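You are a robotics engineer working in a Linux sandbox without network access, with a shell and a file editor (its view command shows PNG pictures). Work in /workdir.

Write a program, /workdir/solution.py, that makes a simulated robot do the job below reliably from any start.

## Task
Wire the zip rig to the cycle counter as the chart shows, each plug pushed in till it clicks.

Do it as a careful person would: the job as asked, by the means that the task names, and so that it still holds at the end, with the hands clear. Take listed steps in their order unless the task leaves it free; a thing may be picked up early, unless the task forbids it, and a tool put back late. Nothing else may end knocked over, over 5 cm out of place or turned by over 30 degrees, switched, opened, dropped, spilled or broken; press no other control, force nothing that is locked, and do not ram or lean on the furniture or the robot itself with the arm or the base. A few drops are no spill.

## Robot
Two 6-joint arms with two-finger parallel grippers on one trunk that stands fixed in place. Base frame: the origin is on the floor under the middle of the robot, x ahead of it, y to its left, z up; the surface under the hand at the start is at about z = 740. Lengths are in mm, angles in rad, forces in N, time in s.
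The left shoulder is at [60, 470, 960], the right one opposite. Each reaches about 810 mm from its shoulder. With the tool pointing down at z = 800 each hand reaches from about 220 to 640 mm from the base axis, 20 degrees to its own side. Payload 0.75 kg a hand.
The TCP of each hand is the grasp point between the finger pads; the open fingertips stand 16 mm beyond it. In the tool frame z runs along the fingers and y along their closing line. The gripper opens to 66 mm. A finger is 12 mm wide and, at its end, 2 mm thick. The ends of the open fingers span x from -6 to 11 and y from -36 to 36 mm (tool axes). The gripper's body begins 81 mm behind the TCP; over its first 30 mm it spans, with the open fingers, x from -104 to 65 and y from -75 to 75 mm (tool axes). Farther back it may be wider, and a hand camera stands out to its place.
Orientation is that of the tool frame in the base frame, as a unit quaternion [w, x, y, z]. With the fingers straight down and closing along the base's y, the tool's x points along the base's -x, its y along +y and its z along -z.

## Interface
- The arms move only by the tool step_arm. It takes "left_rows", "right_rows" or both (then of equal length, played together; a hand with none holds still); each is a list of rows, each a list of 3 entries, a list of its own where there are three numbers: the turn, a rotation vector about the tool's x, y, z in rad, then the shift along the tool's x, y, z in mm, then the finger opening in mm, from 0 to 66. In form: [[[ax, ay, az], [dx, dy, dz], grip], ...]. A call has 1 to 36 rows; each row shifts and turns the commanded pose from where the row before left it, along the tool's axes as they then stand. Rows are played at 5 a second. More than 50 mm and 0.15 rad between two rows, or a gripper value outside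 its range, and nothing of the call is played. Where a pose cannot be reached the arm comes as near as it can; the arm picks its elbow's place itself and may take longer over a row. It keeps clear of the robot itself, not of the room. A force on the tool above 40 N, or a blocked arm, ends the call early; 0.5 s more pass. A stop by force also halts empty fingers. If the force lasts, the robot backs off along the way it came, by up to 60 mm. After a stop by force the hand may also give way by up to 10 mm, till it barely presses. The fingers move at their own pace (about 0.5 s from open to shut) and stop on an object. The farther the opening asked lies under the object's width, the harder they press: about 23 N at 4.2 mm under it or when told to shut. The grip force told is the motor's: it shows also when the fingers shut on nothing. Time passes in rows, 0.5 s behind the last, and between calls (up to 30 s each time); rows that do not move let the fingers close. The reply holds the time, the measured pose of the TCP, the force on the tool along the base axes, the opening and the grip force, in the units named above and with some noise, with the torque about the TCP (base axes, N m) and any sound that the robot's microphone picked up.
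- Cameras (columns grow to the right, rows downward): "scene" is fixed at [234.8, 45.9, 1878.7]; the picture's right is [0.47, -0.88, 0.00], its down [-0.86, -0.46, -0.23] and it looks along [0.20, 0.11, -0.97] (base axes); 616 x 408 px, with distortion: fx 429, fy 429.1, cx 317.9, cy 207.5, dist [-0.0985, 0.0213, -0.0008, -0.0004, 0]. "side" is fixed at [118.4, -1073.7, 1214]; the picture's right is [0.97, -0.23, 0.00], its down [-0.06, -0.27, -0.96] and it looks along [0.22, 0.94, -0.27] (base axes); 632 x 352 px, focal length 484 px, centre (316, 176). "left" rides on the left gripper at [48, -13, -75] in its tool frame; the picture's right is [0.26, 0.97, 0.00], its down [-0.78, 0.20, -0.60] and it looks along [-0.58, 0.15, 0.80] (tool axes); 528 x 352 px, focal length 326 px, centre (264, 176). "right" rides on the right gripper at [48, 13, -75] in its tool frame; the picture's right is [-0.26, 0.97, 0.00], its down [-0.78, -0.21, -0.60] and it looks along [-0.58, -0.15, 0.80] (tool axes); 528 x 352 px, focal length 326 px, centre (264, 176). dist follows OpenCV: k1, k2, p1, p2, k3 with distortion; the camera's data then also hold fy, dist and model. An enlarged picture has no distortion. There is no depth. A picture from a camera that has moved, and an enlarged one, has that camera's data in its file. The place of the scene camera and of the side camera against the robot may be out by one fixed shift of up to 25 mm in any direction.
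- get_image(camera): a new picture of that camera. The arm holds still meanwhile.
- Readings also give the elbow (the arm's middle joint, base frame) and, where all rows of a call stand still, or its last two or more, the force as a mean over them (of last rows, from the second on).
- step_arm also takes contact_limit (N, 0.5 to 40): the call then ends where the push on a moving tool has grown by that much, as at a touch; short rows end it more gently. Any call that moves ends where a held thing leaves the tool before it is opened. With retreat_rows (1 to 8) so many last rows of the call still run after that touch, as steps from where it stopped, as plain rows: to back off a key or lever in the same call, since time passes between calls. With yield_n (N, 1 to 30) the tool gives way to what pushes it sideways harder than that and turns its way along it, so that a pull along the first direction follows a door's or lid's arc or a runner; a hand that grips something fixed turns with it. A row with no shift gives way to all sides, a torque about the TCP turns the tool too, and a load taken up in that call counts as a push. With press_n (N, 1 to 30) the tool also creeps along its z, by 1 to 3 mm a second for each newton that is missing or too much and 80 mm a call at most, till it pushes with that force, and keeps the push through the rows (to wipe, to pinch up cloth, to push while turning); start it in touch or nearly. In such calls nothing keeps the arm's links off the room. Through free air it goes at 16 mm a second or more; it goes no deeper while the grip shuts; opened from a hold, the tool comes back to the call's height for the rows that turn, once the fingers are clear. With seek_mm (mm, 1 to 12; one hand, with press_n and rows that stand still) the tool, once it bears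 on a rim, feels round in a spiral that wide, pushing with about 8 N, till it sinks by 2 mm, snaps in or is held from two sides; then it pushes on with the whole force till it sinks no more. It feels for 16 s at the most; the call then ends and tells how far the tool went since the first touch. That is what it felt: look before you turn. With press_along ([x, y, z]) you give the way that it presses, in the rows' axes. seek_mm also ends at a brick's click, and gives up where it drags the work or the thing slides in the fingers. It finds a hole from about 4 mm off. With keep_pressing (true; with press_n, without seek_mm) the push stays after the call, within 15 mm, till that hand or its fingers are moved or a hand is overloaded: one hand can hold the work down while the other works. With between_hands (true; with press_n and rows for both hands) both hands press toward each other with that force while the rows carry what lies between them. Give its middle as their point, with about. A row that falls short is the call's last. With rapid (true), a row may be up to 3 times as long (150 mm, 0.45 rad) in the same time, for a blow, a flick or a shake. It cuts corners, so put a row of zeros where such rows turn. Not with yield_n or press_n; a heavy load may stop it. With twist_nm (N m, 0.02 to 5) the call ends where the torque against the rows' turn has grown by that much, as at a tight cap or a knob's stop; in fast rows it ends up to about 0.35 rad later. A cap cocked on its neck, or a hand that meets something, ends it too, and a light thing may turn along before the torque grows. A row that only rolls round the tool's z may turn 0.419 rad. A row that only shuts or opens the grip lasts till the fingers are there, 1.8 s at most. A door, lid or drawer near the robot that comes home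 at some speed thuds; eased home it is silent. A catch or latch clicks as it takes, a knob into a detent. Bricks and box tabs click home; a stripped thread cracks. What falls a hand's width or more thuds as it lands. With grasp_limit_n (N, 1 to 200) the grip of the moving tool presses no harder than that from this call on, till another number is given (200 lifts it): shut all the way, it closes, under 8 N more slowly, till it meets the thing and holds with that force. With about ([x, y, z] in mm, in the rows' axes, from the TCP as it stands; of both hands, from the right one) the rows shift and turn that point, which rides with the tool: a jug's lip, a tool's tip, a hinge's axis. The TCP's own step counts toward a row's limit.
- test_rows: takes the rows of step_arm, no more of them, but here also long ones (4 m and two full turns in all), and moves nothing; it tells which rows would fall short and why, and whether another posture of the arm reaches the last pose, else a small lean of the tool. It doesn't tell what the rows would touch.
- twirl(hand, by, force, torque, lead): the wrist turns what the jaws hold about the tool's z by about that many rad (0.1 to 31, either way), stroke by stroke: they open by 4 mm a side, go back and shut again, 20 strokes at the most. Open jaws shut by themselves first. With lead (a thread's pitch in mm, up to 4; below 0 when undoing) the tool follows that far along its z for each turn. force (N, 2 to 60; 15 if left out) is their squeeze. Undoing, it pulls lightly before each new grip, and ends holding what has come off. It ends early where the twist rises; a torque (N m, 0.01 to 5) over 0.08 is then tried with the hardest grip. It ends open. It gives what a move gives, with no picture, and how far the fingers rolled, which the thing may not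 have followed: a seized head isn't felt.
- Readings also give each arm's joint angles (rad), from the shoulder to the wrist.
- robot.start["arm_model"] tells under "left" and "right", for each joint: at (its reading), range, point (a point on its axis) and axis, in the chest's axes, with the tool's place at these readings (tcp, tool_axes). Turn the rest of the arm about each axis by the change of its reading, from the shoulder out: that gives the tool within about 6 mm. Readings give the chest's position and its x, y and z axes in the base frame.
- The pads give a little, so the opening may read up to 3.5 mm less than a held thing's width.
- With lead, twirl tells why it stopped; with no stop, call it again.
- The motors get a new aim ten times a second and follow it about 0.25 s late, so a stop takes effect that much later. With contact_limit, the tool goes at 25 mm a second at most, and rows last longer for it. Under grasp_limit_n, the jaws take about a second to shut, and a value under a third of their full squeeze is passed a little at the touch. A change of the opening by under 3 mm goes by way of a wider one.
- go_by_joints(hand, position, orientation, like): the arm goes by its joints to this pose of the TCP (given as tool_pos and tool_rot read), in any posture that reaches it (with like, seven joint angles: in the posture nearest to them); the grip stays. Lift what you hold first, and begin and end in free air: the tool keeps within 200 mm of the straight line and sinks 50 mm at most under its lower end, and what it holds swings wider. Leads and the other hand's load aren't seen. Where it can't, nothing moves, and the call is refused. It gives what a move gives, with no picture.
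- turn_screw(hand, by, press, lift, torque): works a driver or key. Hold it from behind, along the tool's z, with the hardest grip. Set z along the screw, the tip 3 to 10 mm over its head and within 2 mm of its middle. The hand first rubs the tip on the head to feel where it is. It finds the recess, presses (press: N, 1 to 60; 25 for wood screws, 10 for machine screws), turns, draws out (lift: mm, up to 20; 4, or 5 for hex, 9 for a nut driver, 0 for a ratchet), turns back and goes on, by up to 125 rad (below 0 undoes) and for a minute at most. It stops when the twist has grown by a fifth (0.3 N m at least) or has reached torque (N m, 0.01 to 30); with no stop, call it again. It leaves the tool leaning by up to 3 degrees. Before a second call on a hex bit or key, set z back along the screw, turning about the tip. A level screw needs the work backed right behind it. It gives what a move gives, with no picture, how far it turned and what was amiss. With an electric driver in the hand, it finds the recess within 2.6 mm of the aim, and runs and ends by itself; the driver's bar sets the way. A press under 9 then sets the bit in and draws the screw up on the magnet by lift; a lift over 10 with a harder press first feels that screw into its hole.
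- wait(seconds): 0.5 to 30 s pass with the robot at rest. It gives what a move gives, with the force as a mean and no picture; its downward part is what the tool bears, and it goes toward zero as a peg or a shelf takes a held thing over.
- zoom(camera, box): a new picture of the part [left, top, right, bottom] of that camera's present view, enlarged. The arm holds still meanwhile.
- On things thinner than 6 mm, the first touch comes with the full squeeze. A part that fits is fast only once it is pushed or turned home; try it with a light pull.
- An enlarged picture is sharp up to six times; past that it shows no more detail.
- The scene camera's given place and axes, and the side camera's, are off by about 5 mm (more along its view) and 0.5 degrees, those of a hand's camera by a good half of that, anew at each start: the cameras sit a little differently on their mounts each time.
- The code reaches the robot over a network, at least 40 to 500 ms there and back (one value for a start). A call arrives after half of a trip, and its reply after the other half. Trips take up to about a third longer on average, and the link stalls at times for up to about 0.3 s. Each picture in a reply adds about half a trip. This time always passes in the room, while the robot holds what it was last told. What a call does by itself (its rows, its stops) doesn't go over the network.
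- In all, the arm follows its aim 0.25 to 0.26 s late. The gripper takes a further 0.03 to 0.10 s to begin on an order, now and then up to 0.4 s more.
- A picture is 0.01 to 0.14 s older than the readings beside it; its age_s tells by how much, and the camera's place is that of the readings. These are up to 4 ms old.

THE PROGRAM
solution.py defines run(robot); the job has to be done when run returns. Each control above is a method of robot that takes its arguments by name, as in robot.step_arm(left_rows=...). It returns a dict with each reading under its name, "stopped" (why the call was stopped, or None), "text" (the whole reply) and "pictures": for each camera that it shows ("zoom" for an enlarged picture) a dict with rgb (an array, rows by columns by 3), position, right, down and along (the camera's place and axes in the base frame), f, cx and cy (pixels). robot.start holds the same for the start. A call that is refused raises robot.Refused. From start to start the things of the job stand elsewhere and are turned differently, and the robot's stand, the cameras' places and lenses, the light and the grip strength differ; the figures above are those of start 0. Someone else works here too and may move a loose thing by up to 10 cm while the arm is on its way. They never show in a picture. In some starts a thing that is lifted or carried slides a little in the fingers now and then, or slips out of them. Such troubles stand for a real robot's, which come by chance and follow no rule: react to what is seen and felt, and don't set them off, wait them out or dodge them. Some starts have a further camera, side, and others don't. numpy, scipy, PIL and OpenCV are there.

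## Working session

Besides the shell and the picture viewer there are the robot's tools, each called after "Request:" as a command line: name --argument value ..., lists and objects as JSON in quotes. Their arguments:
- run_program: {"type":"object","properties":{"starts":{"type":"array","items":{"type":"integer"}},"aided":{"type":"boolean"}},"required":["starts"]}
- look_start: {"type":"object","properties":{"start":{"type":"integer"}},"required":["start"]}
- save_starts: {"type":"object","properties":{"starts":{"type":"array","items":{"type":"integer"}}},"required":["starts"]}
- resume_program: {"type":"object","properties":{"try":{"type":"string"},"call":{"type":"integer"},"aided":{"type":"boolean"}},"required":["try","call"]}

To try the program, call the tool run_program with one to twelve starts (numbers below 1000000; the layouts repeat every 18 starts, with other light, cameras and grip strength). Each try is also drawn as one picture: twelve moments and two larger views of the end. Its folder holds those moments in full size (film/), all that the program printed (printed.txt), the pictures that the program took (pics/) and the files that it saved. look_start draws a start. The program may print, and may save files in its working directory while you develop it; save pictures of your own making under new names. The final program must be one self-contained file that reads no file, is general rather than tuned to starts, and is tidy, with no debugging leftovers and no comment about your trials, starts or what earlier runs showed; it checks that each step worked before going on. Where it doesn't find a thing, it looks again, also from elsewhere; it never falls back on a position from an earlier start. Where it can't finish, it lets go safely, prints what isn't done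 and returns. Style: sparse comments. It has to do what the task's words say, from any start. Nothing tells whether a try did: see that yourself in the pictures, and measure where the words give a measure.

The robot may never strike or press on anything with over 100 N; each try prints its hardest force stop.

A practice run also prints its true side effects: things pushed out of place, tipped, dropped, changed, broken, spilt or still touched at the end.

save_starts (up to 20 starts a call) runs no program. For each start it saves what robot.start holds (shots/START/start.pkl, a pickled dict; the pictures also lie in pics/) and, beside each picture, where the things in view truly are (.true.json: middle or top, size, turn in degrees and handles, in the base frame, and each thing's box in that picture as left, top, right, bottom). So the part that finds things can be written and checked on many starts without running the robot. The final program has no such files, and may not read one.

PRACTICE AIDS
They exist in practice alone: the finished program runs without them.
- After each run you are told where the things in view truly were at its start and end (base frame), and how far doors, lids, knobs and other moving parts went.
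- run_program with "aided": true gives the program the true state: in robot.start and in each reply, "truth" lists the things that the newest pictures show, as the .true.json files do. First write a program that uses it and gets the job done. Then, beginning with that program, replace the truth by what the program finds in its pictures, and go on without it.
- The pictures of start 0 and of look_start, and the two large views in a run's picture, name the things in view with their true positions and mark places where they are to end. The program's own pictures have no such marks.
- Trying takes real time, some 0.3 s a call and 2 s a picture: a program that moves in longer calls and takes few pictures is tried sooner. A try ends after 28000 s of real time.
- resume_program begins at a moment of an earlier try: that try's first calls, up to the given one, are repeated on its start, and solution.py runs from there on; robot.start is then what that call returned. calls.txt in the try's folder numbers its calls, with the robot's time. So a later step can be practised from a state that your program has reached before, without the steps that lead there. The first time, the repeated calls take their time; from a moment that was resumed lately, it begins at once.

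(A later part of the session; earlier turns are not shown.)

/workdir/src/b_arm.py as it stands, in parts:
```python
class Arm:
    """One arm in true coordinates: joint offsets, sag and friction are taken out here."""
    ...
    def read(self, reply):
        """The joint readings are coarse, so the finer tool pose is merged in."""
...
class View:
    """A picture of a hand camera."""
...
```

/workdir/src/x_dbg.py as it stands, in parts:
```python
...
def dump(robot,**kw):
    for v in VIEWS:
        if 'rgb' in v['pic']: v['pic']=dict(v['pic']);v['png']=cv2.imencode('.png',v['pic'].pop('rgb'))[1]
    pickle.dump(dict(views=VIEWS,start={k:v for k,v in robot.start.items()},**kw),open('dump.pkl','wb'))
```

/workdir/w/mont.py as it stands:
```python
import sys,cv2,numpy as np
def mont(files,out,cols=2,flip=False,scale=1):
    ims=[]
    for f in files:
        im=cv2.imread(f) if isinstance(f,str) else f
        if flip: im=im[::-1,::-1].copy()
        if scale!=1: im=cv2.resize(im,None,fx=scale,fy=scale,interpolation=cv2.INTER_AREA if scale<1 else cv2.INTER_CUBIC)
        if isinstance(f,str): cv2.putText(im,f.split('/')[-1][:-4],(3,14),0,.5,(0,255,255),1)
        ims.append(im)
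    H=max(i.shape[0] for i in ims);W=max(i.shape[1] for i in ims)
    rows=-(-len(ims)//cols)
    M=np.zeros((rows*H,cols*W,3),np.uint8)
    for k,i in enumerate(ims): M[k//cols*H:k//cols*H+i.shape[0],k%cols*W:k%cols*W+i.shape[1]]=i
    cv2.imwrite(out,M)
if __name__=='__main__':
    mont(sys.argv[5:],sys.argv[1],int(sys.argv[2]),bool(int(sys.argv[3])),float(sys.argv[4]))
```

Request:
run_program --starts '[1,6,12]' --aided true

```text
start 1: the program ran to its end; ended at 312 s after 202 calls; force stops 0; side effects: none; picture: runs/018_start1/film.png
truly, at the start (base frame, mm): red lead middle [341.0, 56.0, 743.0]; red plug middle [354.0, 389.0, 747.0], turned -8.0 degrees; red plug middle [325.0, -276.0, 747.0], turned 177.0 degrees; yellow lead middle [212.0, -29.0, 743.0]; yellow plug middle [198.0, 303.0, 747.0], turned 3.0 degrees; yellow plug middle [227.0, -362.0, 747.0], turned -177.0 degrees; green lead middle [446.0, 42.0, 743.0]; green plug middle [492.0, 372.0, 747.0], turned -8.0 degrees; green plug middle [400.0, -288.0, 747.0], turned 172.0 degrees; white lead middle [318.0, 119.0, 744.0]; white plug middle [393.0, 438.0, 747.0], turned -6.0 degrees; white plug middle [268.0, -207.0, 747.0], turned 169.0 degrees; orange lead middle [379.0, -49.0, 743.0]; orange plug middle [409.0, 283.0, 747.0], turned -5.0 degrees; orange plug middle [350.0, -380.0, 747.0], turned 175.0 degrees
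truly, at the end (base frame, mm): red lead middle [337.0, 54.0, 743.0]; red plug middle [353.0, 386.0, 747.0], turned -4.0 degrees; red plug middle [329.0, -279.0, 747.0], turned 179.0 degrees; yellow lead middle [212.0, -29.0, 743.0]; yellow plug middle [198.0, 303.0, 747.0], turned 3.0 degrees; yellow plug middle [227.0, -362.0, 747.0], turned -177.0 degrees; green lead middle [447.0, 40.0, 743.0]; green plug middle [499.0, 368.0, 747.0], turned -12.0 degrees; green plug middle [404.0, -289.0, 747.0], turned 171.0 degrees; white lead middle [319.0, 119.0, 744.0]; white plug middle [400.0, 439.0, 747.0], turned -10.0 degrees; white plug middle [268.0, -208.0, 747.0], turned 170.0 degrees; orange lead middle [379.0, -49.0, 743.0]; orange plug middle [415.0, 282.0, 747.0], turned -7.0 degrees; orange plug middle [353.0, -381.0, 747.0], turned 176.0 degrees
.5  0.6 -5.  -2.9]
left (250, 15, 25, -12) [382.6 -90.5 870.7] True [2.3 1.8 0.5] [ 2.1  1.1  3.3 -5.1 -2.8  1.6]
skip 250 0 17 [ 365.7 -138.   846.6]
skip 300 -25 35 [ 373.8 -206.9  917.9]
right (340, 0, 25, 0) [ 294.8 -114.8  906.6] True [-0.6 -0.5 -0.8] [ 0.2 -0.7  2.1 -9.6 -2.1  6.4]
right (340, 15, 40, 12) [ 345.4 -155.8  959.3] True [ 0.  -1.   0.7] [ 0.4  3.4 -2.5 -4.1  1.6 -1.2]
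right (340, 30, 45, 0) [ 378.9 -201.7  976.1] True [ 0.4 -0.1 -0.5] [-2.2 -0.   3.   5.5 -5.  -9.5]
skip 340 30 17 [ 312.4 -240.5  876.5]
right (250, 45, 17, 0) [ 409.  -227.3  850. ] True [ 1.7 -2.3 -1.2] [ 0.8 -0.7  4.9  6.5  2.4 -6.5]
right (250, 45, 40, -12) [ 445.6 -207.   902.2] True [-2.4 -0.6 -1.8] [ 0.8 -0.1 -1.3  3.6  1.6 -0.7]
right (250, 15, 25, -12) [ 384.9 -155.3  870.3] True [0.2 0.7 0.4] [ 0.6  0.2  2.6 -6.   6.   8.9]
right (250, 0, 17, 12) [ 368.1 -107.9  845.9] True [ 0.  -0.9  1.2] [-0.2  2.1  1.  -4.8  1.5  2.8]
right (300, -25, 35, 0) [376.2 -38.6 917.6] True [-0.5 -0.6  0. ] [-0.8  2.1  1.1 -4.7 -2.   2.2]
skip [300.  10. 985.]
[-0.26, 0.15, 0.34, -0.53, 1.44, -2.19] [-0.6 -3.3 -3.1] [-0.2, 0.16, 0.06]
[0.26, 0.08, -0.11, 0.58, 0.64, 3.37] [ 1.2 -2.4  1.4] [0.19, 0.01, 0.06]
[Panel(x=np.float64(516.7900629063464), y=np.float64(187.64771138967038), yaw=np.float64(0.41014225078459354)), Panel(x=np.float64(518.9881099224834), y=np.float64(-122.1297851496031), yaw=np.float64(0.29510688419769954))] 0.5403414230514159
white left pre [ 0.4 -0.3 21.4] [ 2.4 -0.5  3.2] down [ 1.1 -0.2 10.2] [-10.2   2.4  29.6] w 0.0 [-1.   0.9 10.2] g [ 1.   0.  13.1]
   hand [-0.1  0.1 -0.7] []
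green left pre [-0.1  0.6 21.7] [ 2.1 -0.2  3.3] down [0.3 0.7 9.7] [-5.2  0.5 22.1] w 0.0 [ 2.8 -0.9  9.9] g [ 1.   0.  12.2]
   hand [ 0.4 -0.4  0.3] []
orange left pre [ 0.3  0.1 23. ] [ 1.6 -1.   4. ] down [ 0.7  0.1 10.6] [-12.9   9.1  22.2] w 0.0 [ 0.3 -2.4 10.8] g [ 1.   0.  13.1]
   hand [-0.4 -0.2  0.1] []
green right pre [-0.7 -0.1 21.9] [1.8 0.2 4.2] down [-0.1  0.3  0. ] [-6.  -7.1  5.8] w 13.2 [-0.3  0.7  0. ] g [ 1.   0.  13.1]
   hand [-0.7 -1.  -0.8] [(array([ 0.8, -4.6, -1. ]), 0.0, 90)]
orange right pre [-0.4 -0.8 20.9] [-0.2  0.6  3.5] down [-1.6 -1.7 -0.5] [-4.7 -1.3  7.1] w 12.8 [-1.2 -1.6 -0.5] g [ 1.   0.  12.2]
   hand [-0.2  0.1 -0. ] [(array([-0.2, -3.6,  0. ]), 0.0, 90)]
red right pre [-0.   0.  20.6] [1.9 1.8 3.5] down [-0.5  0.1  0.1] [-4.5 -7.   4.7] w 13.2 [-0.8  0.5  0.1] g [ 1.   0.  13.1]
   hand [-0.3 -0.2 -0.3] [(array([ 0.8, -3.6,  1. ]), 0.0, 91)]

start 6: the program ran to its end; ended at 334 s after 219 calls; force stops 0; side effects: none; picture: runs/018_start6/film.png
truly, at the start (base frame, mm): red lead middle [387.0, 198.0, 744.0]; red plug middle [374.0, 530.0, 747.0], turned 2.0 degrees; red plug middle [397.0, -133.0, 747.0], turned -174.0 degrees; yellow lead middle [330.0, 87.0, 743.0]; yellow plug middle [318.0, 420.0, 747.0], turned 2.0 degrees; yellow plug middle [344.0, -245.0, 747.0], turned -177.0 degrees; green lead middle [523.0, 126.0, 743.0]; green plug middle [518.0, 459.0, 747.0], turned 1.0 degrees; green plug middle [528.0, -207.0, 747.0], turned -179.0 degrees; white lead middle [346.0, 205.0, 743.0]; white plug middle [343.0, 538.0, 747.0], turned 0.0 degrees; white plug middle [366.0, -127.0, 747.0], turned -172.0 degrees; orange lead middle [398.0, 89.0, 743.0]; orange plug middle [364.0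, 416.0, 747.0], turned -4.0 degrees; orange plug middle [420.0, -238.0, 747.0], turned 173.0 degrees
truly, at the end (base frame, mm): red lead middle [375.0, 198.0, 744.0]; red plug middle [374.0, 530.0, 747.0], turned 2.0 degrees; red plug middle [396.0, -129.0, 747.0], turned -164.0 degrees; yellow lead middle [286.0, 113.0, 743.0]; yellow plug middle [314.0, 426.0, 747.0], turned -29.0 degrees; yellow plug middle [349.0, -209.0, 747.0], turned -177.0 degrees; green lead middle [509.0, 130.0, 743.0]; green plug middle [507.0, 462.0, 747.0], turned 2.0 degrees; green plug middle [527.0, -203.0, 747.0], turned -173.0 degrees; white lead middle [346.0, 203.0, 743.0]; white plug middle [334.0, 535.0, 747.0], turned 2.0 degrees; white plug middle [366.0, -129.0, 747.0], turned -175.0 degrees; orange lead middle [394.0, 92.0, 743.0]; orange plug middle [360.0, 423.0, 747.0], turned 5.0 degrees; orange plug middle [427.0, -238.0, 747.0], turned -177.0 degrees
8.1 -0.6  9.2]
left (250, 0, 17, 12) [434.6  11.5 846.1] True [ 0.4 -0.4  1.7] [-0.2  2.2 -2.9 -4.   0.5 -0.4]
skip 300 -25 35 [441.3 -55.9 917.5]
right (340, 0, 25, 0) [363.9  36.5 907.8] True [ 0.6 -2.1  0.3] [ 3.   3.7 -2.9 -8.  -1.1  3.4]
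right (340, 15, 40, 12) [402.5 -15.5 960. ] True [-2.8  3.  -1.2] [-5.  -0.6  0.2  0.8 -3.4 -5.6]
right (340, 30, 45, 0) [437.  -61.6 976.4] True [ 1.  -0.8  1. ] [-4.5  1.  -0.2  5.9 -2.1 -6.3]
skip 340 30 17 [375.1 -96.  877.6]
right (250, 45, 17, 0) [471.6 -82.1 851.2] True [ 4.2 -3.9 -0. ] [ 2.4  1.   1.2  4.3  2.1 -2.2]
right (250, 45, 40, -12) [504.7 -66.4 902.1] True [-3.  -1.6 -2.1] [ 2.7  5.  -8.4 -2.   2.9  2.2]
right (250, 15, 25, -12) [442.  -16.5 871.3] True [ 2.1  1.4 -0.7] [  2.9  -2.    1.2 -11.6  -2.3  11.8]
right (250, 0, 17, 12) [423.1  29.5 847.5] True [-1.3  1.1  2.9] [ 0.4  3.7 -4.3 -5.9  0.2  2.2]
skip 300 -25 35 [431.3  98.2 918.6]
skip [300.  10. 985.]
[1.4, 0.36, -0.62, -1.15, -1.37, -0.45] [ 0.4 -1.6 -3.7] [-0.08, 0.08, 0.02]
[-0.51, 0.04, 0.2, -1.46, 1.93, -0.41] [ 1.3  2.4 -4.6] [0.23, 0.01, -0.04]
[Panel(x=np.float64(579.3938473121352), y=np.float64(325.88392839362854), yaw=np.float64(-0.9549961015648012)), Panel(x=np.float64(572.9190093657921), y=np.float64(16.059444952328743), yaw=np.float64(-0.9455372972064771))] 0.400443705225328
white left pre [ 1.3 -0.3 22.5] [ 4.6 -1.9 -2.5] down [ 0.2  1.4 -0.1] [ 1.9 -1.2  4.4] w 13.0 [-0.1  1.6 -0.3] g [ 1.   0.  13.1]
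   hand [ 0.1  0.8 -1.3] [(array([-10.7,   8.2,  -1. ]), 0.0, 90)]
yellow left pre [ 0.6  0.7 21.6] [ 1.7 -0.5  3.6] down [-0.1 -1.   0.2] [ 2.8 -1.   4.8] w 13.2 [-0.3 -0.9  0. ] g [ 1.   0.  12.2]
   hand [-0.4 -0.1 -0.1] [(array([-9.1,  8.1,  0. ]), 1.0, 90)]
green left pre [ 0.9 -0.7 21.9] [-9.9  2.3  3.5] down [ 5.6 -0.9  6.7] [-11.5   0.1  12.1] w 12.9 [ 6.3 -1.   6.4] g [ 1.   0.  13.1]
   hand [ 0.1  0.2 -0.6] [(array([-11.4,   8.2,  -7. ]), 0.0, 95)]
white right pre [ 0.7 -0.4 21.2] [-1.1  0.  -4. ] down [ 1.1 -0.9  2.3] [ -8.2 -12.1   7.1] w 13.2 [ 1.7 -0.4  2.2] g [ 1.   0.  13.1]
   hand [-0.4 -1.  -1.7] [(array([ 5.8,  8.2, -4. ]), -1.0, 88)]
yellow right pre [ 0.2  1.7 23.3] [-2.2 -2.3  2.6] down [0.6 0.9 0.7] [-3.5 -1.9  3.1] w 12.9 [0.5 0.1 0.7] g [ 1.   0.  12.2]
   hand [ 0.3 -2.2 -0.3] [(array([ 6.8,  7.9, -1. ]), 1.0, 90)]
orange right pre [-0.3 -0.3 21.7] [1.9 2.5 2.4] down [-1.7 -2.2 -1.2] [-1.4  0.   5.8] w 13.0 [-0.3 -2.2 -1.4] g [ 1.   0.  13.1]
   hand [-0.3 -1.1 -1.4] [(array([5.8, 7.9, 1. ]), 1.0, 91)]

start 12: the program ran to its end; ended at 402 s after 219 calls; force stops 0; side effects: none; picture: runs/018_start12/film.png
truly, at the start (base frame, mm): red lead middle [395.0, -57.0, 744.0]; red plug middle [336.0, 262.0, 747.0], turned -3.0 degrees; red plug middle [461.0, -375.0, 747.0], turned -178.0 degrees; yellow lead middle [285.0, 171.0, 743.0]; yellow plug middle [317.0, 503.0, 747.0], turned -5.0 degrees; yellow plug middle [255.0, -160.0, 747.0], turned 175.0 degrees; green lead middle [441.0, 1.0, 746.0]; green plug middle [303.0, 296.0, 751.0], turned 36.0 degrees; green plug middle [511.0, -323.0, 747.0], turned -169.0 degrees; white lead middle [401.0, 137.0, 743.0]; white plug middle [397.0, 470.0, 747.0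], turned 3.0 degrees; white plug middle [376.0, -194.0, 747.0], turned 171.0 degrees; orange lead middle [434.0, 53.0, 743.0]; orange plug middle [447.0, 385.0, 747.0], turned -3.0 degrees; orange plug middle [410.0, -278.0, 747.0], turned 169.0 degrees
truly, at the end (base frame, mm): red lead middle [395.0, -55.0, 744.0]; red plug middle [334.0, 261.0, 747.0], turned -13.0 degrees; red plug middle [461.0, -376.0, 747.0], turned -176.0 degrees; yellow lead middle [277.0, 175.0, 747.0]; yellow plug middle [318.0, 505.0, 747.0], turned -6.0 degrees; yellow plug middle [251.0, -156.0, 747.0], turned 177.0 degrees; green lead middle [451.0, -5.0, 745.0]; green plug middle [293.0, 267.0, 749.0], turned 57.0 degrees; green plug middle [508.0, -329.0, 747.0], turned -169.0 degrees; white lead middle [370.0, 139.0, 743.0]; white plug middle [398.0, 469.0, 747.0], turned -5.0 degrees; white plug middle [381.0, -192.0, 747.0], turned -173.0 degrees; orange lead middle [416.0, 56.0, 743.0]; orange plug middle [450.0, 376.0, 747.0], turned -22.0 degrees; orange plug middle [413.0, -275.0, 747.0], turned -179.0 degrees
.2  0.5  0.4] [  0.6  11.4 -16.1  -1.6   8.4  -9.3]
skip 300 -25 35 [ 374.6 -165.8  917.2]
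right (340, 0, 25, 0) [297.1 -73.8 907.5] True [-0.  -0.3  0.5] [ 1.9  1.3  3.6 -9.6 -1.7  9.6]
right (340, 15, 40, 12) [ 342.1 -118.9  959.9] True [-0.2 -0.4 -0.7] [-1.2  0.2  2.4  0.  -4.1  0. ]
right (340, 30, 45, 0) [ 383.8 -158.3  976.3] True [-0.  -0.4 -0.2] [-2.8  0.   2.8  8.3 -5.4 -8.4]
skip 340 30 17 [ 318.3 -196.4  877.2]
right (250, 45, 17, 0) [ 415.  -182.7  850.8] True [ 0.4 -2.7 -1.9] [-3.2  0.9 -0.5 -1.3  4.2  1.2]
right (250, 45, 40, -12) [ 453.4 -161.2  902. ] True [ 1.3 -2.  -0.7] [ 1.  -1.3  2.5  6.1 -0.2 -1.1]
right (250, 15, 25, -12) [ 391.7 -110.3  871. ] True [-1.  -0.3 -1.3] [  0.5  -2.1  -0.2  13.3   0.5 -10.7]
right (250, 0, 17, 12) [374.4 -62.8 847.1] True [-1.3 -0.5 -0.8] [ 0.8  0.2 -1.4  3.7  4.4 -3.2]
right (300, -25, 35, 0) [382.1   5.7 918.4] True [-1.7 -0.3  0.3] [-0.   3.3 -4.9 -0.5  3.1 -4.6]
skip [300.  10. 985.]
[-0.82, 0.09, -0.22, 2.5, 0.06, -3.52] [ 0.8 -2.8 -4.6] [-0.12, 0.31, 0.05]
[1.48, 0.81, -1.08, -4.46, 0.69, 2.17] [-1.4 -1.8 -1.1] [0.05, 0.39, 0.04]
[Panel(x=np.float64(523.5258413899817), y=np.float64(233.56543968568064), yaw=np.float64(-0.0664258345460131)), Panel(x=np.float64(523.9524526296465), y=np.float64(-76.8514989617339), yaw=np.float64(-0.039574563719999865))] 0.7391047806650022
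white left pre [ 0.   0.9 21.3] [ 6.6 -0.9 -5.6] down [-1.5 -0.5  1.2] [-1.   1.1  2.5] w 12.8 [-1.4 -0.8  1. ] g [ 1.   0.  13.1]
   hand [ 0.   1.3 -0.1] [(array([-1.5,  3.2, -1. ]), 1.0, 91)]
yellow left pre [-1.2  0.5 21.3] [1.  1.3 3.9] down [-0.  -0.8 -0.3] [0.  0.9 5.7] w 12.7 [-0.9 -0.8 -0.3] g [ 1.   0.  12.2]
   hand [-0.2  0.1 -0.2] [(array([-1.6,  1.4,  2. ]), 0.0, 93)]
orange left pre [ 1.1  0.3 21.9] [ 1.5 -1.3  4.3] down [-1.   2.2 -0.2] [-1.2  0.4  6.4] w 12.9 [-0.7  2.3 -0.2] g [ 1.   0.  13.1]
   hand [ 0.6  0.6 -0.1] [(array([-3.5,  2.4,  1. ]), 0.0, 89)]
white right pre [ 0.5 -0.7 22.8] [-6.6 -8.7  2.4] down [ 0.3  0.9 -0.7] [-7.5 -8.9  5.4] w 12.8 [ 0.9  1.4 -0.8] g [ 1.   0.  13.1]
   hand [0.4 0.2 0.3] [(array([4.1, 4. , 2. ]), -1.0, 91)]
green right pre [-0.2 -1.4 22. ] [10.2  4.4 -5.1] down [-2.   0.1 -1.2] [-2.5 -3.   4.3] w 13.1 [-1.6  0.5 -1.2] g [ 1.   0.  12.2]
   hand [-0.2 -0.1  0.1] [(array([2.1, 2.8, 1. ]), 0.0, 90)]
orange right pre [ 0.1 -0.1 21.9] [0.3 1.1 2.9] down [0.2 0.2 1.4] [-7.5 -5.9  3.8] w 12.9 [0.8 0.6 1. ] g [ 1.   0.  13.1]
   hand [ 0.  -0.3 -0.6] [(array([ 3.1,  2.8, -1. ]), 0.0, 90)]
```

```bash
cd /workdir && cat > w/load.py <<'EOF'
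import pickle,glob,sys
def source(*names):
    return ''.join(open(f).read() for n in names for f in sorted(glob.glob(f'/workdir/src/{n}_*.py')))
exec(source(*'abcdfgh'))
sys.path.insert(0,'/workdir/w')
from mont import mont
np.set_printoptions(precision=2,suppress=True,linewidth=200)
class Rb: pass
def load(run):
    D=pickle.load(open(glob.glob(f'/workdir/runs/{run}*/dump.pkl')[0],'rb'))
    rb=Rb();rb.start=D['start'];A={h:Arm(rb,h) for h in ('left','right')}
    for a,e in zip(A.values(),D['errors']): a.errors=e
    V=[]
    for d in D['views']:
        a=A[d['hand']];a.q=d['q'];p=dict(d['pic']);p['rgb']=cv2.imdecode(d['png'],1);v=View(a,p);v.d=d;v.tag=d['tag'];v.run=run;V.append(v)
    return D,A,V
def bgr(v): return v.rgb[...,::-1].copy()
EOF
cat > w/t2.py <<'EOF'
exec(open('/workdir/w/load.py').read())
V=sum((load(r)[2] for r in ('018_start1/','018_start6','018_start12')),[]) if 0 else sum((load(r)[2] for r in ('018_start1/../018_start1','018_start6','018_start12')),[])
H=[v for v in V if v.tag.startswith('hand') and v.d['width']>5]
print(len(H),H[0].rgb.shape,H[0].f)
mont([bgr(v) for v in H],'w/m.png',4,True,.75)
H=[v for v in V if v.tag.startswith(('pre','above'))][12:28]
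mont([bgr(v) for v in H],'w/m2.png',4,True,.75)
EOF
sed -i "s#glob.glob(f'/workdir/runs/{run}\*/dump.pkl')\[0\]#f'/workdir/runs/{run}/dump.pkl'#" w/load.py; sed -i "s#^V=.*#V=sum((load(r)[2] for r in ('018_start1','018_start6','018_start12')),[])#" w/t2.py; python3 w/t2.py
```

```text
15 (352, 528, 3) 675.7
```

View /workdir/w/m.png

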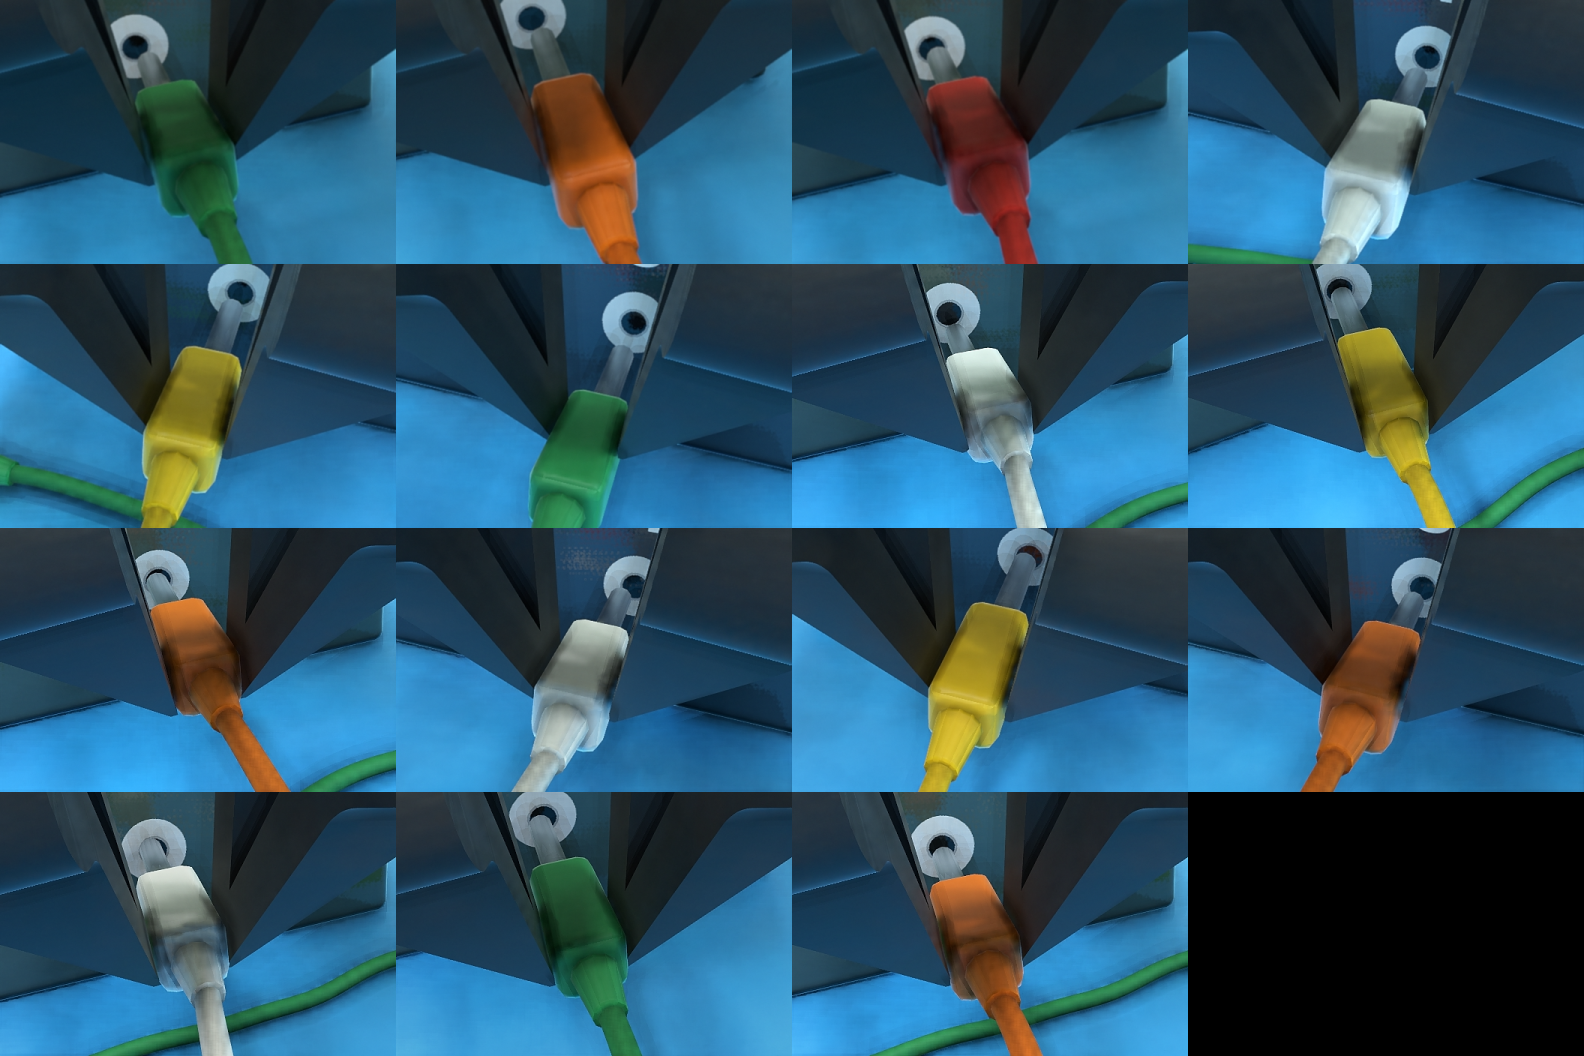

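View /workdir/w/m2.png

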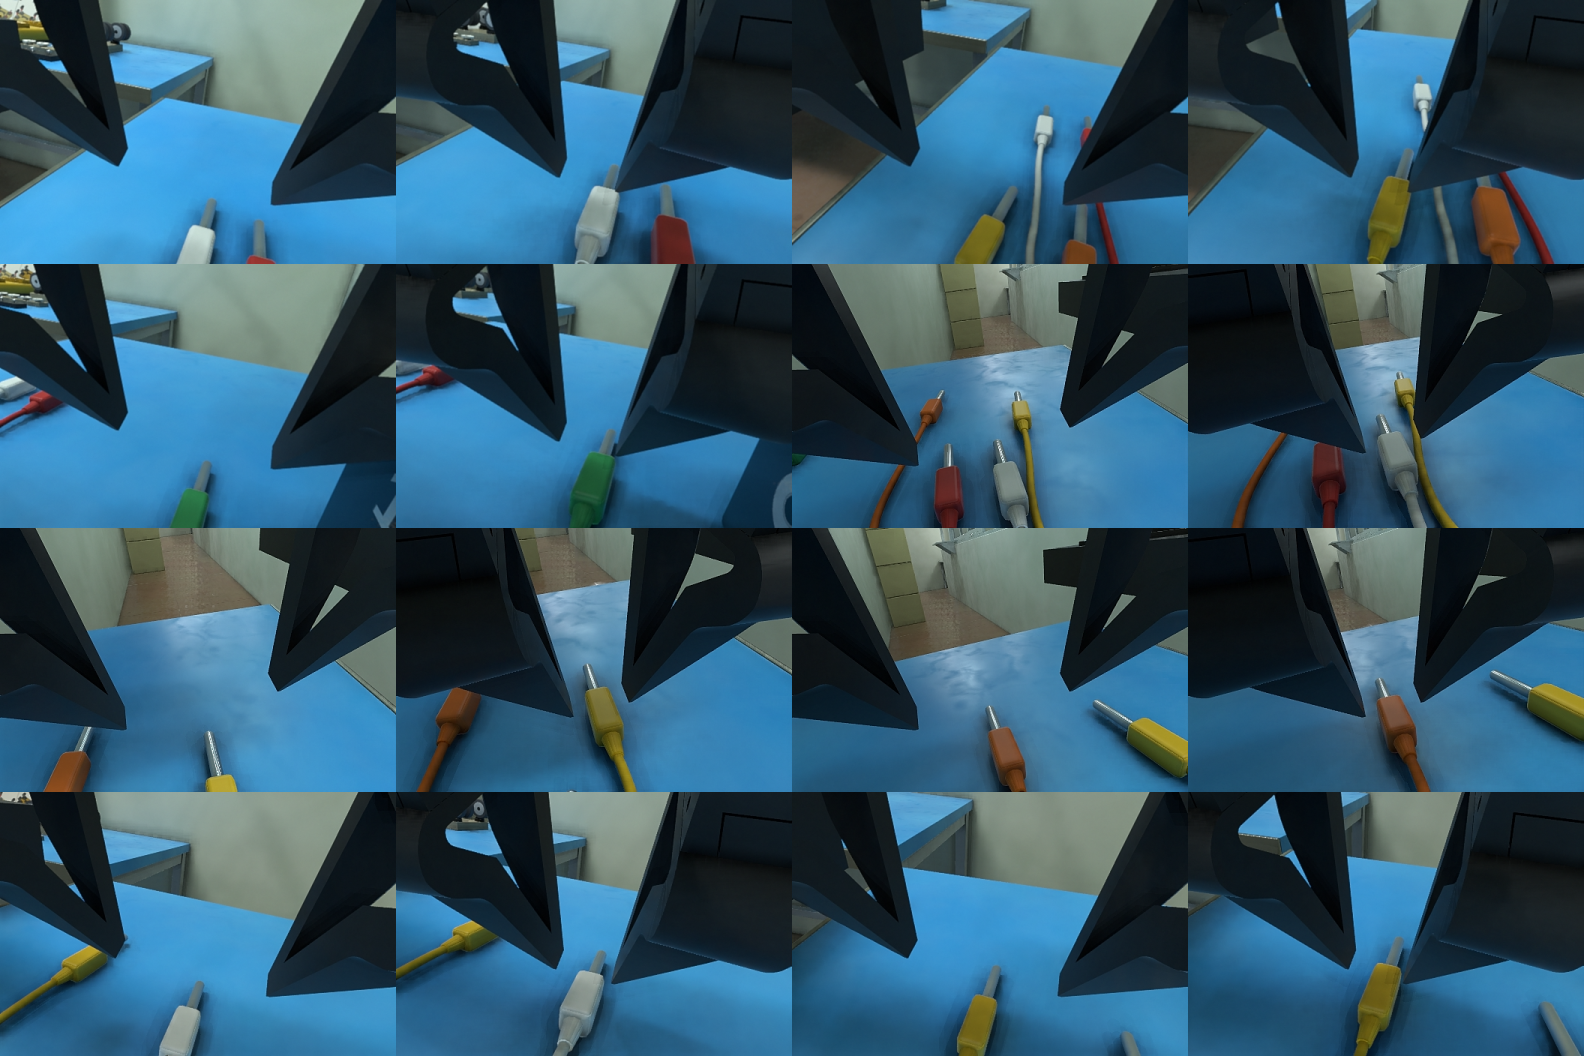

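```bash
cd /workdir; ls; ls src w dev runs; cat src/a_geom.py src/b_arm.py
```

```text
dev
pics
runs
shots
solution.py
src
start0
w
dev:
base0.py
base1.py
e1.py
e2.py
e3.py
e4.py
e5.py
e6.py
e7.py
e8.py
e9.py

runs:
002_start0
003_start0
004_start0
005_start0
006_start0
007_start0
007_start1
007_start2
008_start0
009_start0
010_start0
011_start0
012_start0
013_start0
013_start1
014_start0
014_start10
015_start0
016_start1
016_start13
017_start1
018_start1
018_start12
018_start6

src:
a_geom.py
b_arm.py
c_panel.py
e10.py
e11.py
e12.py
x_dbg.py

w:
cal1.py
cal2.py
col.py
design.py
fr.py
fr0.pkl
fr1.pkl
fr2.py
left.png
load.py
m.png
m2.png
mont.py
right.png
sc0.png
sc1.png
sc2.png
side.png
t1.py
t2.py
tri.py
"""Wire the zip rig to the cycle counter as the chart shows. Lengths in mm, base frame."""
import itertools
from dataclasses import dataclass, field

import cv2
import numpy as np
from scipy.ndimage import map_coordinates
from scipy.optimize import least_squares, linear_sum_assignment
from scipy.spatial.transform import Rotation

TABLE = 740.0
SOCKET_Z = TABLE + 40
PITCH = 45.0
RING_RADIUS = 9.75
BODY_LENGTH, BODY_WIDTH, PIN_LENGTH, PIN_RADIUS = 30.0, 14.0, 30.0, 3.2
REST_Z = TABLE + BODY_WIDTH / 2
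TIP = BODY_LENGTH / 2 + PIN_LENGTH
X, Y, Z = np.eye(3)


class Trouble(Exception):
    pass


def turn(vector):
    return cv2.Rodrigues(np.asarray(vector, float))[0]


def turn_vector(R):
    return Rotation.from_matrix(R).as_rotvec()


def unit(v):
    return v / np.linalg.norm(v, axis=-1, keepdims=True)


def angle_about(axis, a, b):
    return np.arctan2(axis @ np.cross(a, b), a @ b - (a @ axis) * (b @ axis))


def heading(degrees):
    return turn(Z * np.radians(degrees))


def attitude(yaw, tilt=0.0, roll=0.0):
    """Tool axes for a level plug that points along yaw, with the wrist tilted back over its cable."""
    return heading(yaw) @ turn(X * np.radians(roll)) @ turn(-Y * np.radians(tilt)) @ np.diag([-1.0, 1, -1])


class Arm:
    """One arm in true coordinates: joint offsets, sag and friction are taken out here."""

    JOINTS = [0, 1, 3, 4, 5, 6]
    STIFFNESS = np.array([65, 400, 340, 16, 60, 16]) * 1e3

    def __init__(self, robot, name):
        self.robot, self.name = robot, name
        self.side = 1 if name == "left" else -1
        model, chest = robot.start["arm_model"][name], np.round(robot.start["chest position"])
        self.zero = np.array(model["at"])[self.JOINTS]
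        self.limits = np.array(model["range"])[self.JOINTS]
        self.axes = unit(np.array(model["axis"])[self.JOINTS])
        self.points = np.array(model["point"])[self.JOINTS] + chest
        self.tcp = np.array(model["tcp"]) + chest
        self.tool = Rotation.from_matrix(np.array(model["tool_axes"]).T).as_matrix()
        self.errors = np.zeros(12)  # joint offsets, the camera's shift, the camera's turn
        self.read(robot.start)
        p, R, _ = self.fk(self.q)
        picture = robot.start["pictures"][name]
        self.eye = R.T @ (picture["position"] - p)
        self.eye_axes = R.T @ np.column_stack([picture[k] for k in ("right", "down", "along")])
        self.command, self.opening, self.in_step = self.q.copy(), 66.0, False
        self.trim, self.sense = np.zeros(6), np.zeros(6)

    def fk(self, q):
        R, t, axes, points = np.eye(3), np.zeros(3), [], []
        for axis, point, angle in zip(self.axes, self.points, q - self.zero):
            axes.append(R @ axis)
            points.append(t + R @ point)
            R = R @ turn(axis * angle)
            t = points[-1] - R @ point
        p, axes = t + R @ self.tcp, np.array(axes)
        return p, R @ self.tool, np.vstack([np.cross(axes, p - points).T, axes.T])

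    def ik(self, p, R):
        """Joint readings that put the tool truly at this pose; out of reach, the elbow is straight."""
        a, (shoulder, elbow, wrist) = self.axes, self.points[[1, 2, 4]]
        spin = R @ self.tool.T
        aim = p - spin @ (self.tcp - wrist) - shoulder
        d = np.zeros(6)
        d[0] = angle_about(a[0], wrist - shoulder, aim)
        upper, fore = elbow - shoulder, wrist - elbow
        cosine = (aim @ aim - upper @ upper - fore @ fore) / 2 / np.linalg.norm(upper) / np.linalg.norm(fore)
        d[2] = np.arccos(np.clip(cosine, -1, 1)) - angle_about(a[2], upper, fore)
        d[1] = angle_about(a[1], upper + turn(a[2] * d[2]) @ fore, turn(-a[0] * d[0]) @ aim)
        rest = (turn(a[0] * d[0]) @ turn(a[1] * d[1]) @ turn(a[2] * d[2])).T @ spin
        d[4] = np.arccos(np.clip(-a[3] @ rest @ -a[5], -1, 1)) - angle_about(a[4], a[3], a[5])
        d[3] = angle_about(a[3], turn(a[4] * d[4]) @ a[5], rest @ a[5])
        d[5] = angle_about(a[5], a[4], (turn(a[3] * d[3]) @ turn(a[4] * d[4])).T @ rest @ a[4])
        return (self.zero + d - self.errors[:6] + np.pi) % (2 * np.pi) - np.pi

    def reaches(self, p, R):
        q, margin = self.ik(p, R), np.array([0.1, 0.06, 0.1, 0.1, 0.08, 0.08])
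        return q[2] > 0.55 and q[4] > 0.25 and all(q > self.limits[:, 0] + margin) and all(q < self.limits[:, 1] - margin)

    def pose(self):
        return self.fk(self.q + self.errors[:6])[:2]

    def read(self, reply):
        """The joint readings are coarse, so the finer tool pose is merged in."""
        q = np.array(reply[self.name + "_joint angles"])[self.JOINTS]
        p, R, J = self.fk(q)
        seen = Rotation.from_quat(np.roll(reply[self.name + "_tool_rot"], -1)).as_matrix()
        miss = np.r_[reply[self.name + "_tool_pos"] - p, turn_vector(seen @ R.T)]
        weight = np.repeat([12.0, 1200.0], 3)
        system = np.vstack([J * weight[:, None], np.eye(6) * 1200])
        self.q = q + np.linalg.lstsq(system, np.r_[miss * weight, np.zeros(6)], rcond=None)[0]
        self.width = reply[self.name + "_width"]
        self.force = np.array(reply[self.name + "_ft_force"])

    def lag(self, q):
        """How far the command must lead the joints, for gravity and for friction in the present sense."""
        radius = np.hypot(*(self.fk(q)[0] - 200 * self.fk(q)[1][:, 2] - self.points[1])[:2])
        sag = np.array([0, -0.047 * radius, -9, 0, 0, 0])
        play = np.array([4, 3 + 0.019 * radius, 6.5, 2, 1.5, 3.5])
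        return (sag + play * self.sense) * 1e-3 + self.trim

    def line(self, goal, step):
        """Joint waypoints: the tool goes straight and turns the way the joints would."""
        (a, Ra, _), (b, Rb, _) = self.fk(self.q + self.errors[:6]), self.fk(goal + self.errors[:6])
        n = max(np.linalg.norm(b - a) / step, abs(goal - self.q).max() / 0.09,
                np.linalg.norm(turn_vector(Ra.T @ Rb)) / 0.09)
        shares = np.linspace(0, 1, int(n) + 2)[1:-1]
        if n > 2:
            shares = np.r_[shares, (shares[-1] + 2) / 3]
        turns = [self.fk(self.q + s * (goal - self.q) + self.errors[:6])[1] for s in shares]
        return [self.ik(a + s * (b - a), R) for s, R in zip(shares, turns)] + [goal]

    def rows(self, commands):
        rows, last = [], self.command
        for command in commands:
            parts = 1
            while True:
                poses = [self.fk(q)[:2] for q in np.linspace(last, command, parts + 1)]
                steps = [(turn_vector(Ra.T @ Rb), Ra.T @ (b - a)) for (a, Ra), (b, Rb) in zip(poses, poses[1:])]
                if all(np.linalg.norm(w) < 0.14 and np.linalg.norm(d) < 48 for w, d in steps):
                    break
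                parts += 1
            rows += [[w.tolist(), d.tolist(), self.opening] for w, d in steps]
            last = command
        return rows

    def play(self, commands, **options):
        """Returns what the robot said, and why it fell short if it did."""
        rows, text = self.rows(commands), ""
        self.command = commands[-1]
        for i in range(0, len(rows), 36):
            reply = self.robot.step_arm(**{self.name + "_rows": rows[i:i + 36]}, **options)
            self.read(reply)
            text += reply["text"]
            if reply["stopped"] or "out of reach" in reply["text"]:
                self.command = self.q + (0 if reply["stopped"] else self.lag(self.q))
                self.in_step = False
                return text, reply["stopped"] or f"the {self.name} hand fell short of its aim"
        return text, None

    def synchronise(self):
        """Rows are relative; in free air, this makes the commanded pose known again."""
        self.trim[:] = 0
        self.command = self.q + self.lag(self.q)
        p, R, _ = self.fk(self.command)
        quaternion = np.roll(Rotation.from_matrix(R).as_quat(), 1)
        self.read(self.robot.go_by_joints(hand=self.name, position=p.tolist(), orientation=quaternion.tolist(),
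                                          like=np.insert(self.q, 2, 0).tolist()))
        self.in_step = True

    def allows(self, *poses):
        """Whether the robot would go through these poses without meeting itself."""
        rows, (p, R, _) = [], self.fk(self.command)
        for pose in poses:
            q = self.ik(*pose)
            for via in np.linspace(self.ik(p, R) + self.errors[:6], q + self.lag(q), 3)[1:]:
                a, Ra, _ = self.fk(via)
                rows.append([turn_vector(R.T @ Ra).tolist(), (R.T @ (a - p)).tolist(), self.opening])
                p, R = a, Ra
        return "fall short" not in self.robot.test_rows(**{self.name + "_rows": rows})["text"]

    def follow(self, path, learn=True):
        commands, last = [], self.q
        for q in path:
            self.sense = np.where(abs(q - last) > 1.2e-3, np.sign(q - last), self.sense)
            commands.append(q + self.lag(q))
            last = q
        _, stopped = self.play(commands)
        if stopped:
            raise Trouble(stopped)
        if learn:
            self.trim = np.clip(self.trim + 0.8 * np.clip(last - self.q, -0.012, 0.012), -0.04, 0.04)

    def move(self, p, R, step=35, within=None, tries=4):
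        goal = self.ik(np.asarray(p, float), R)
        for _ in range(tries if within else 1):
            self.follow(self.line(goal, step))
            if within and np.linalg.norm(self.pose()[0] - p) < within:
                break

    def grip(self, opening, rows=2):
        self.opening = float(opening)
        self.play([self.command] * rows)

    def view(self, box=None):
        if box is None:
            return View(self, self.robot.get_image(camera=self.name)["pictures"][self.name])
        return View(self, self.robot.zoom(camera=self.name, box=[int(v) for v in box])["pictures"]["zoom"])

    def viewpoint(self, target, distance, yaw, pitch, roll=0):
        """The tool pose from which a row along y at the target shows level, below the fingers."""
        sight = heading(yaw) @ turn(Y * np.radians(pitch)) @ X
        up = unit(np.cross(sight, Y))
        camera = np.column_stack([np.cross(up, sight), up, sight]) @ turn(Z * np.radians(roll))
        R = camera @ turn([-0.3, -0.11 * self.side, 0]) @ self.eye_axes.T
        return target - distance * sight - R @ self.eye, R


class View:
    """A picture of a hand camera."""

    def __init__(self, arm, picture):
        self.arm, self.q, self.rgb = arm, arm.q.copy(), picture["rgb"]
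        self.f, self.centre = picture["f"], np.array([picture["cx"], picture["cy"]]) - 0.5
        p, R, _ = arm.fk(self.q)
        self.eye = R.T @ (picture["position"] - p)
        self.eye_axes = R.T @ np.column_stack([picture[k] for k in ("right", "down", "along")])
        self.locate(arm.errors)

    def locate(self, errors):
        self.tcp, self.tool, _ = self.arm.fk(self.q + errors[:6])
        self.position = self.tcp + self.tool @ (self.eye + errors[6:9])
        self.axes = self.tool @ turn(errors[9:]) @ self.eye_axes

    def project(self, points):
        v = (np.asarray(points) - self.position) @ self.axes
        return self.f * v[..., :2] / np.maximum(v[..., 2:], 1) + self.centre

    def ray(self, pixels):
        v = (np.asarray(pixels) - self.centre) / self.f
        return np.concatenate([v, np.ones_like(v[..., :1])], -1) @ self.axes.T

    def on_level(self, pixels, z):
        ray = self.ray(pixels)
        return self.position + ray * (z - self.position[2]) / np.minimum(ray[..., 2:], -1e-3)

    def scale(self, point):
        return self.f / ((point - self.position) @ self.axes[:, 2])
```

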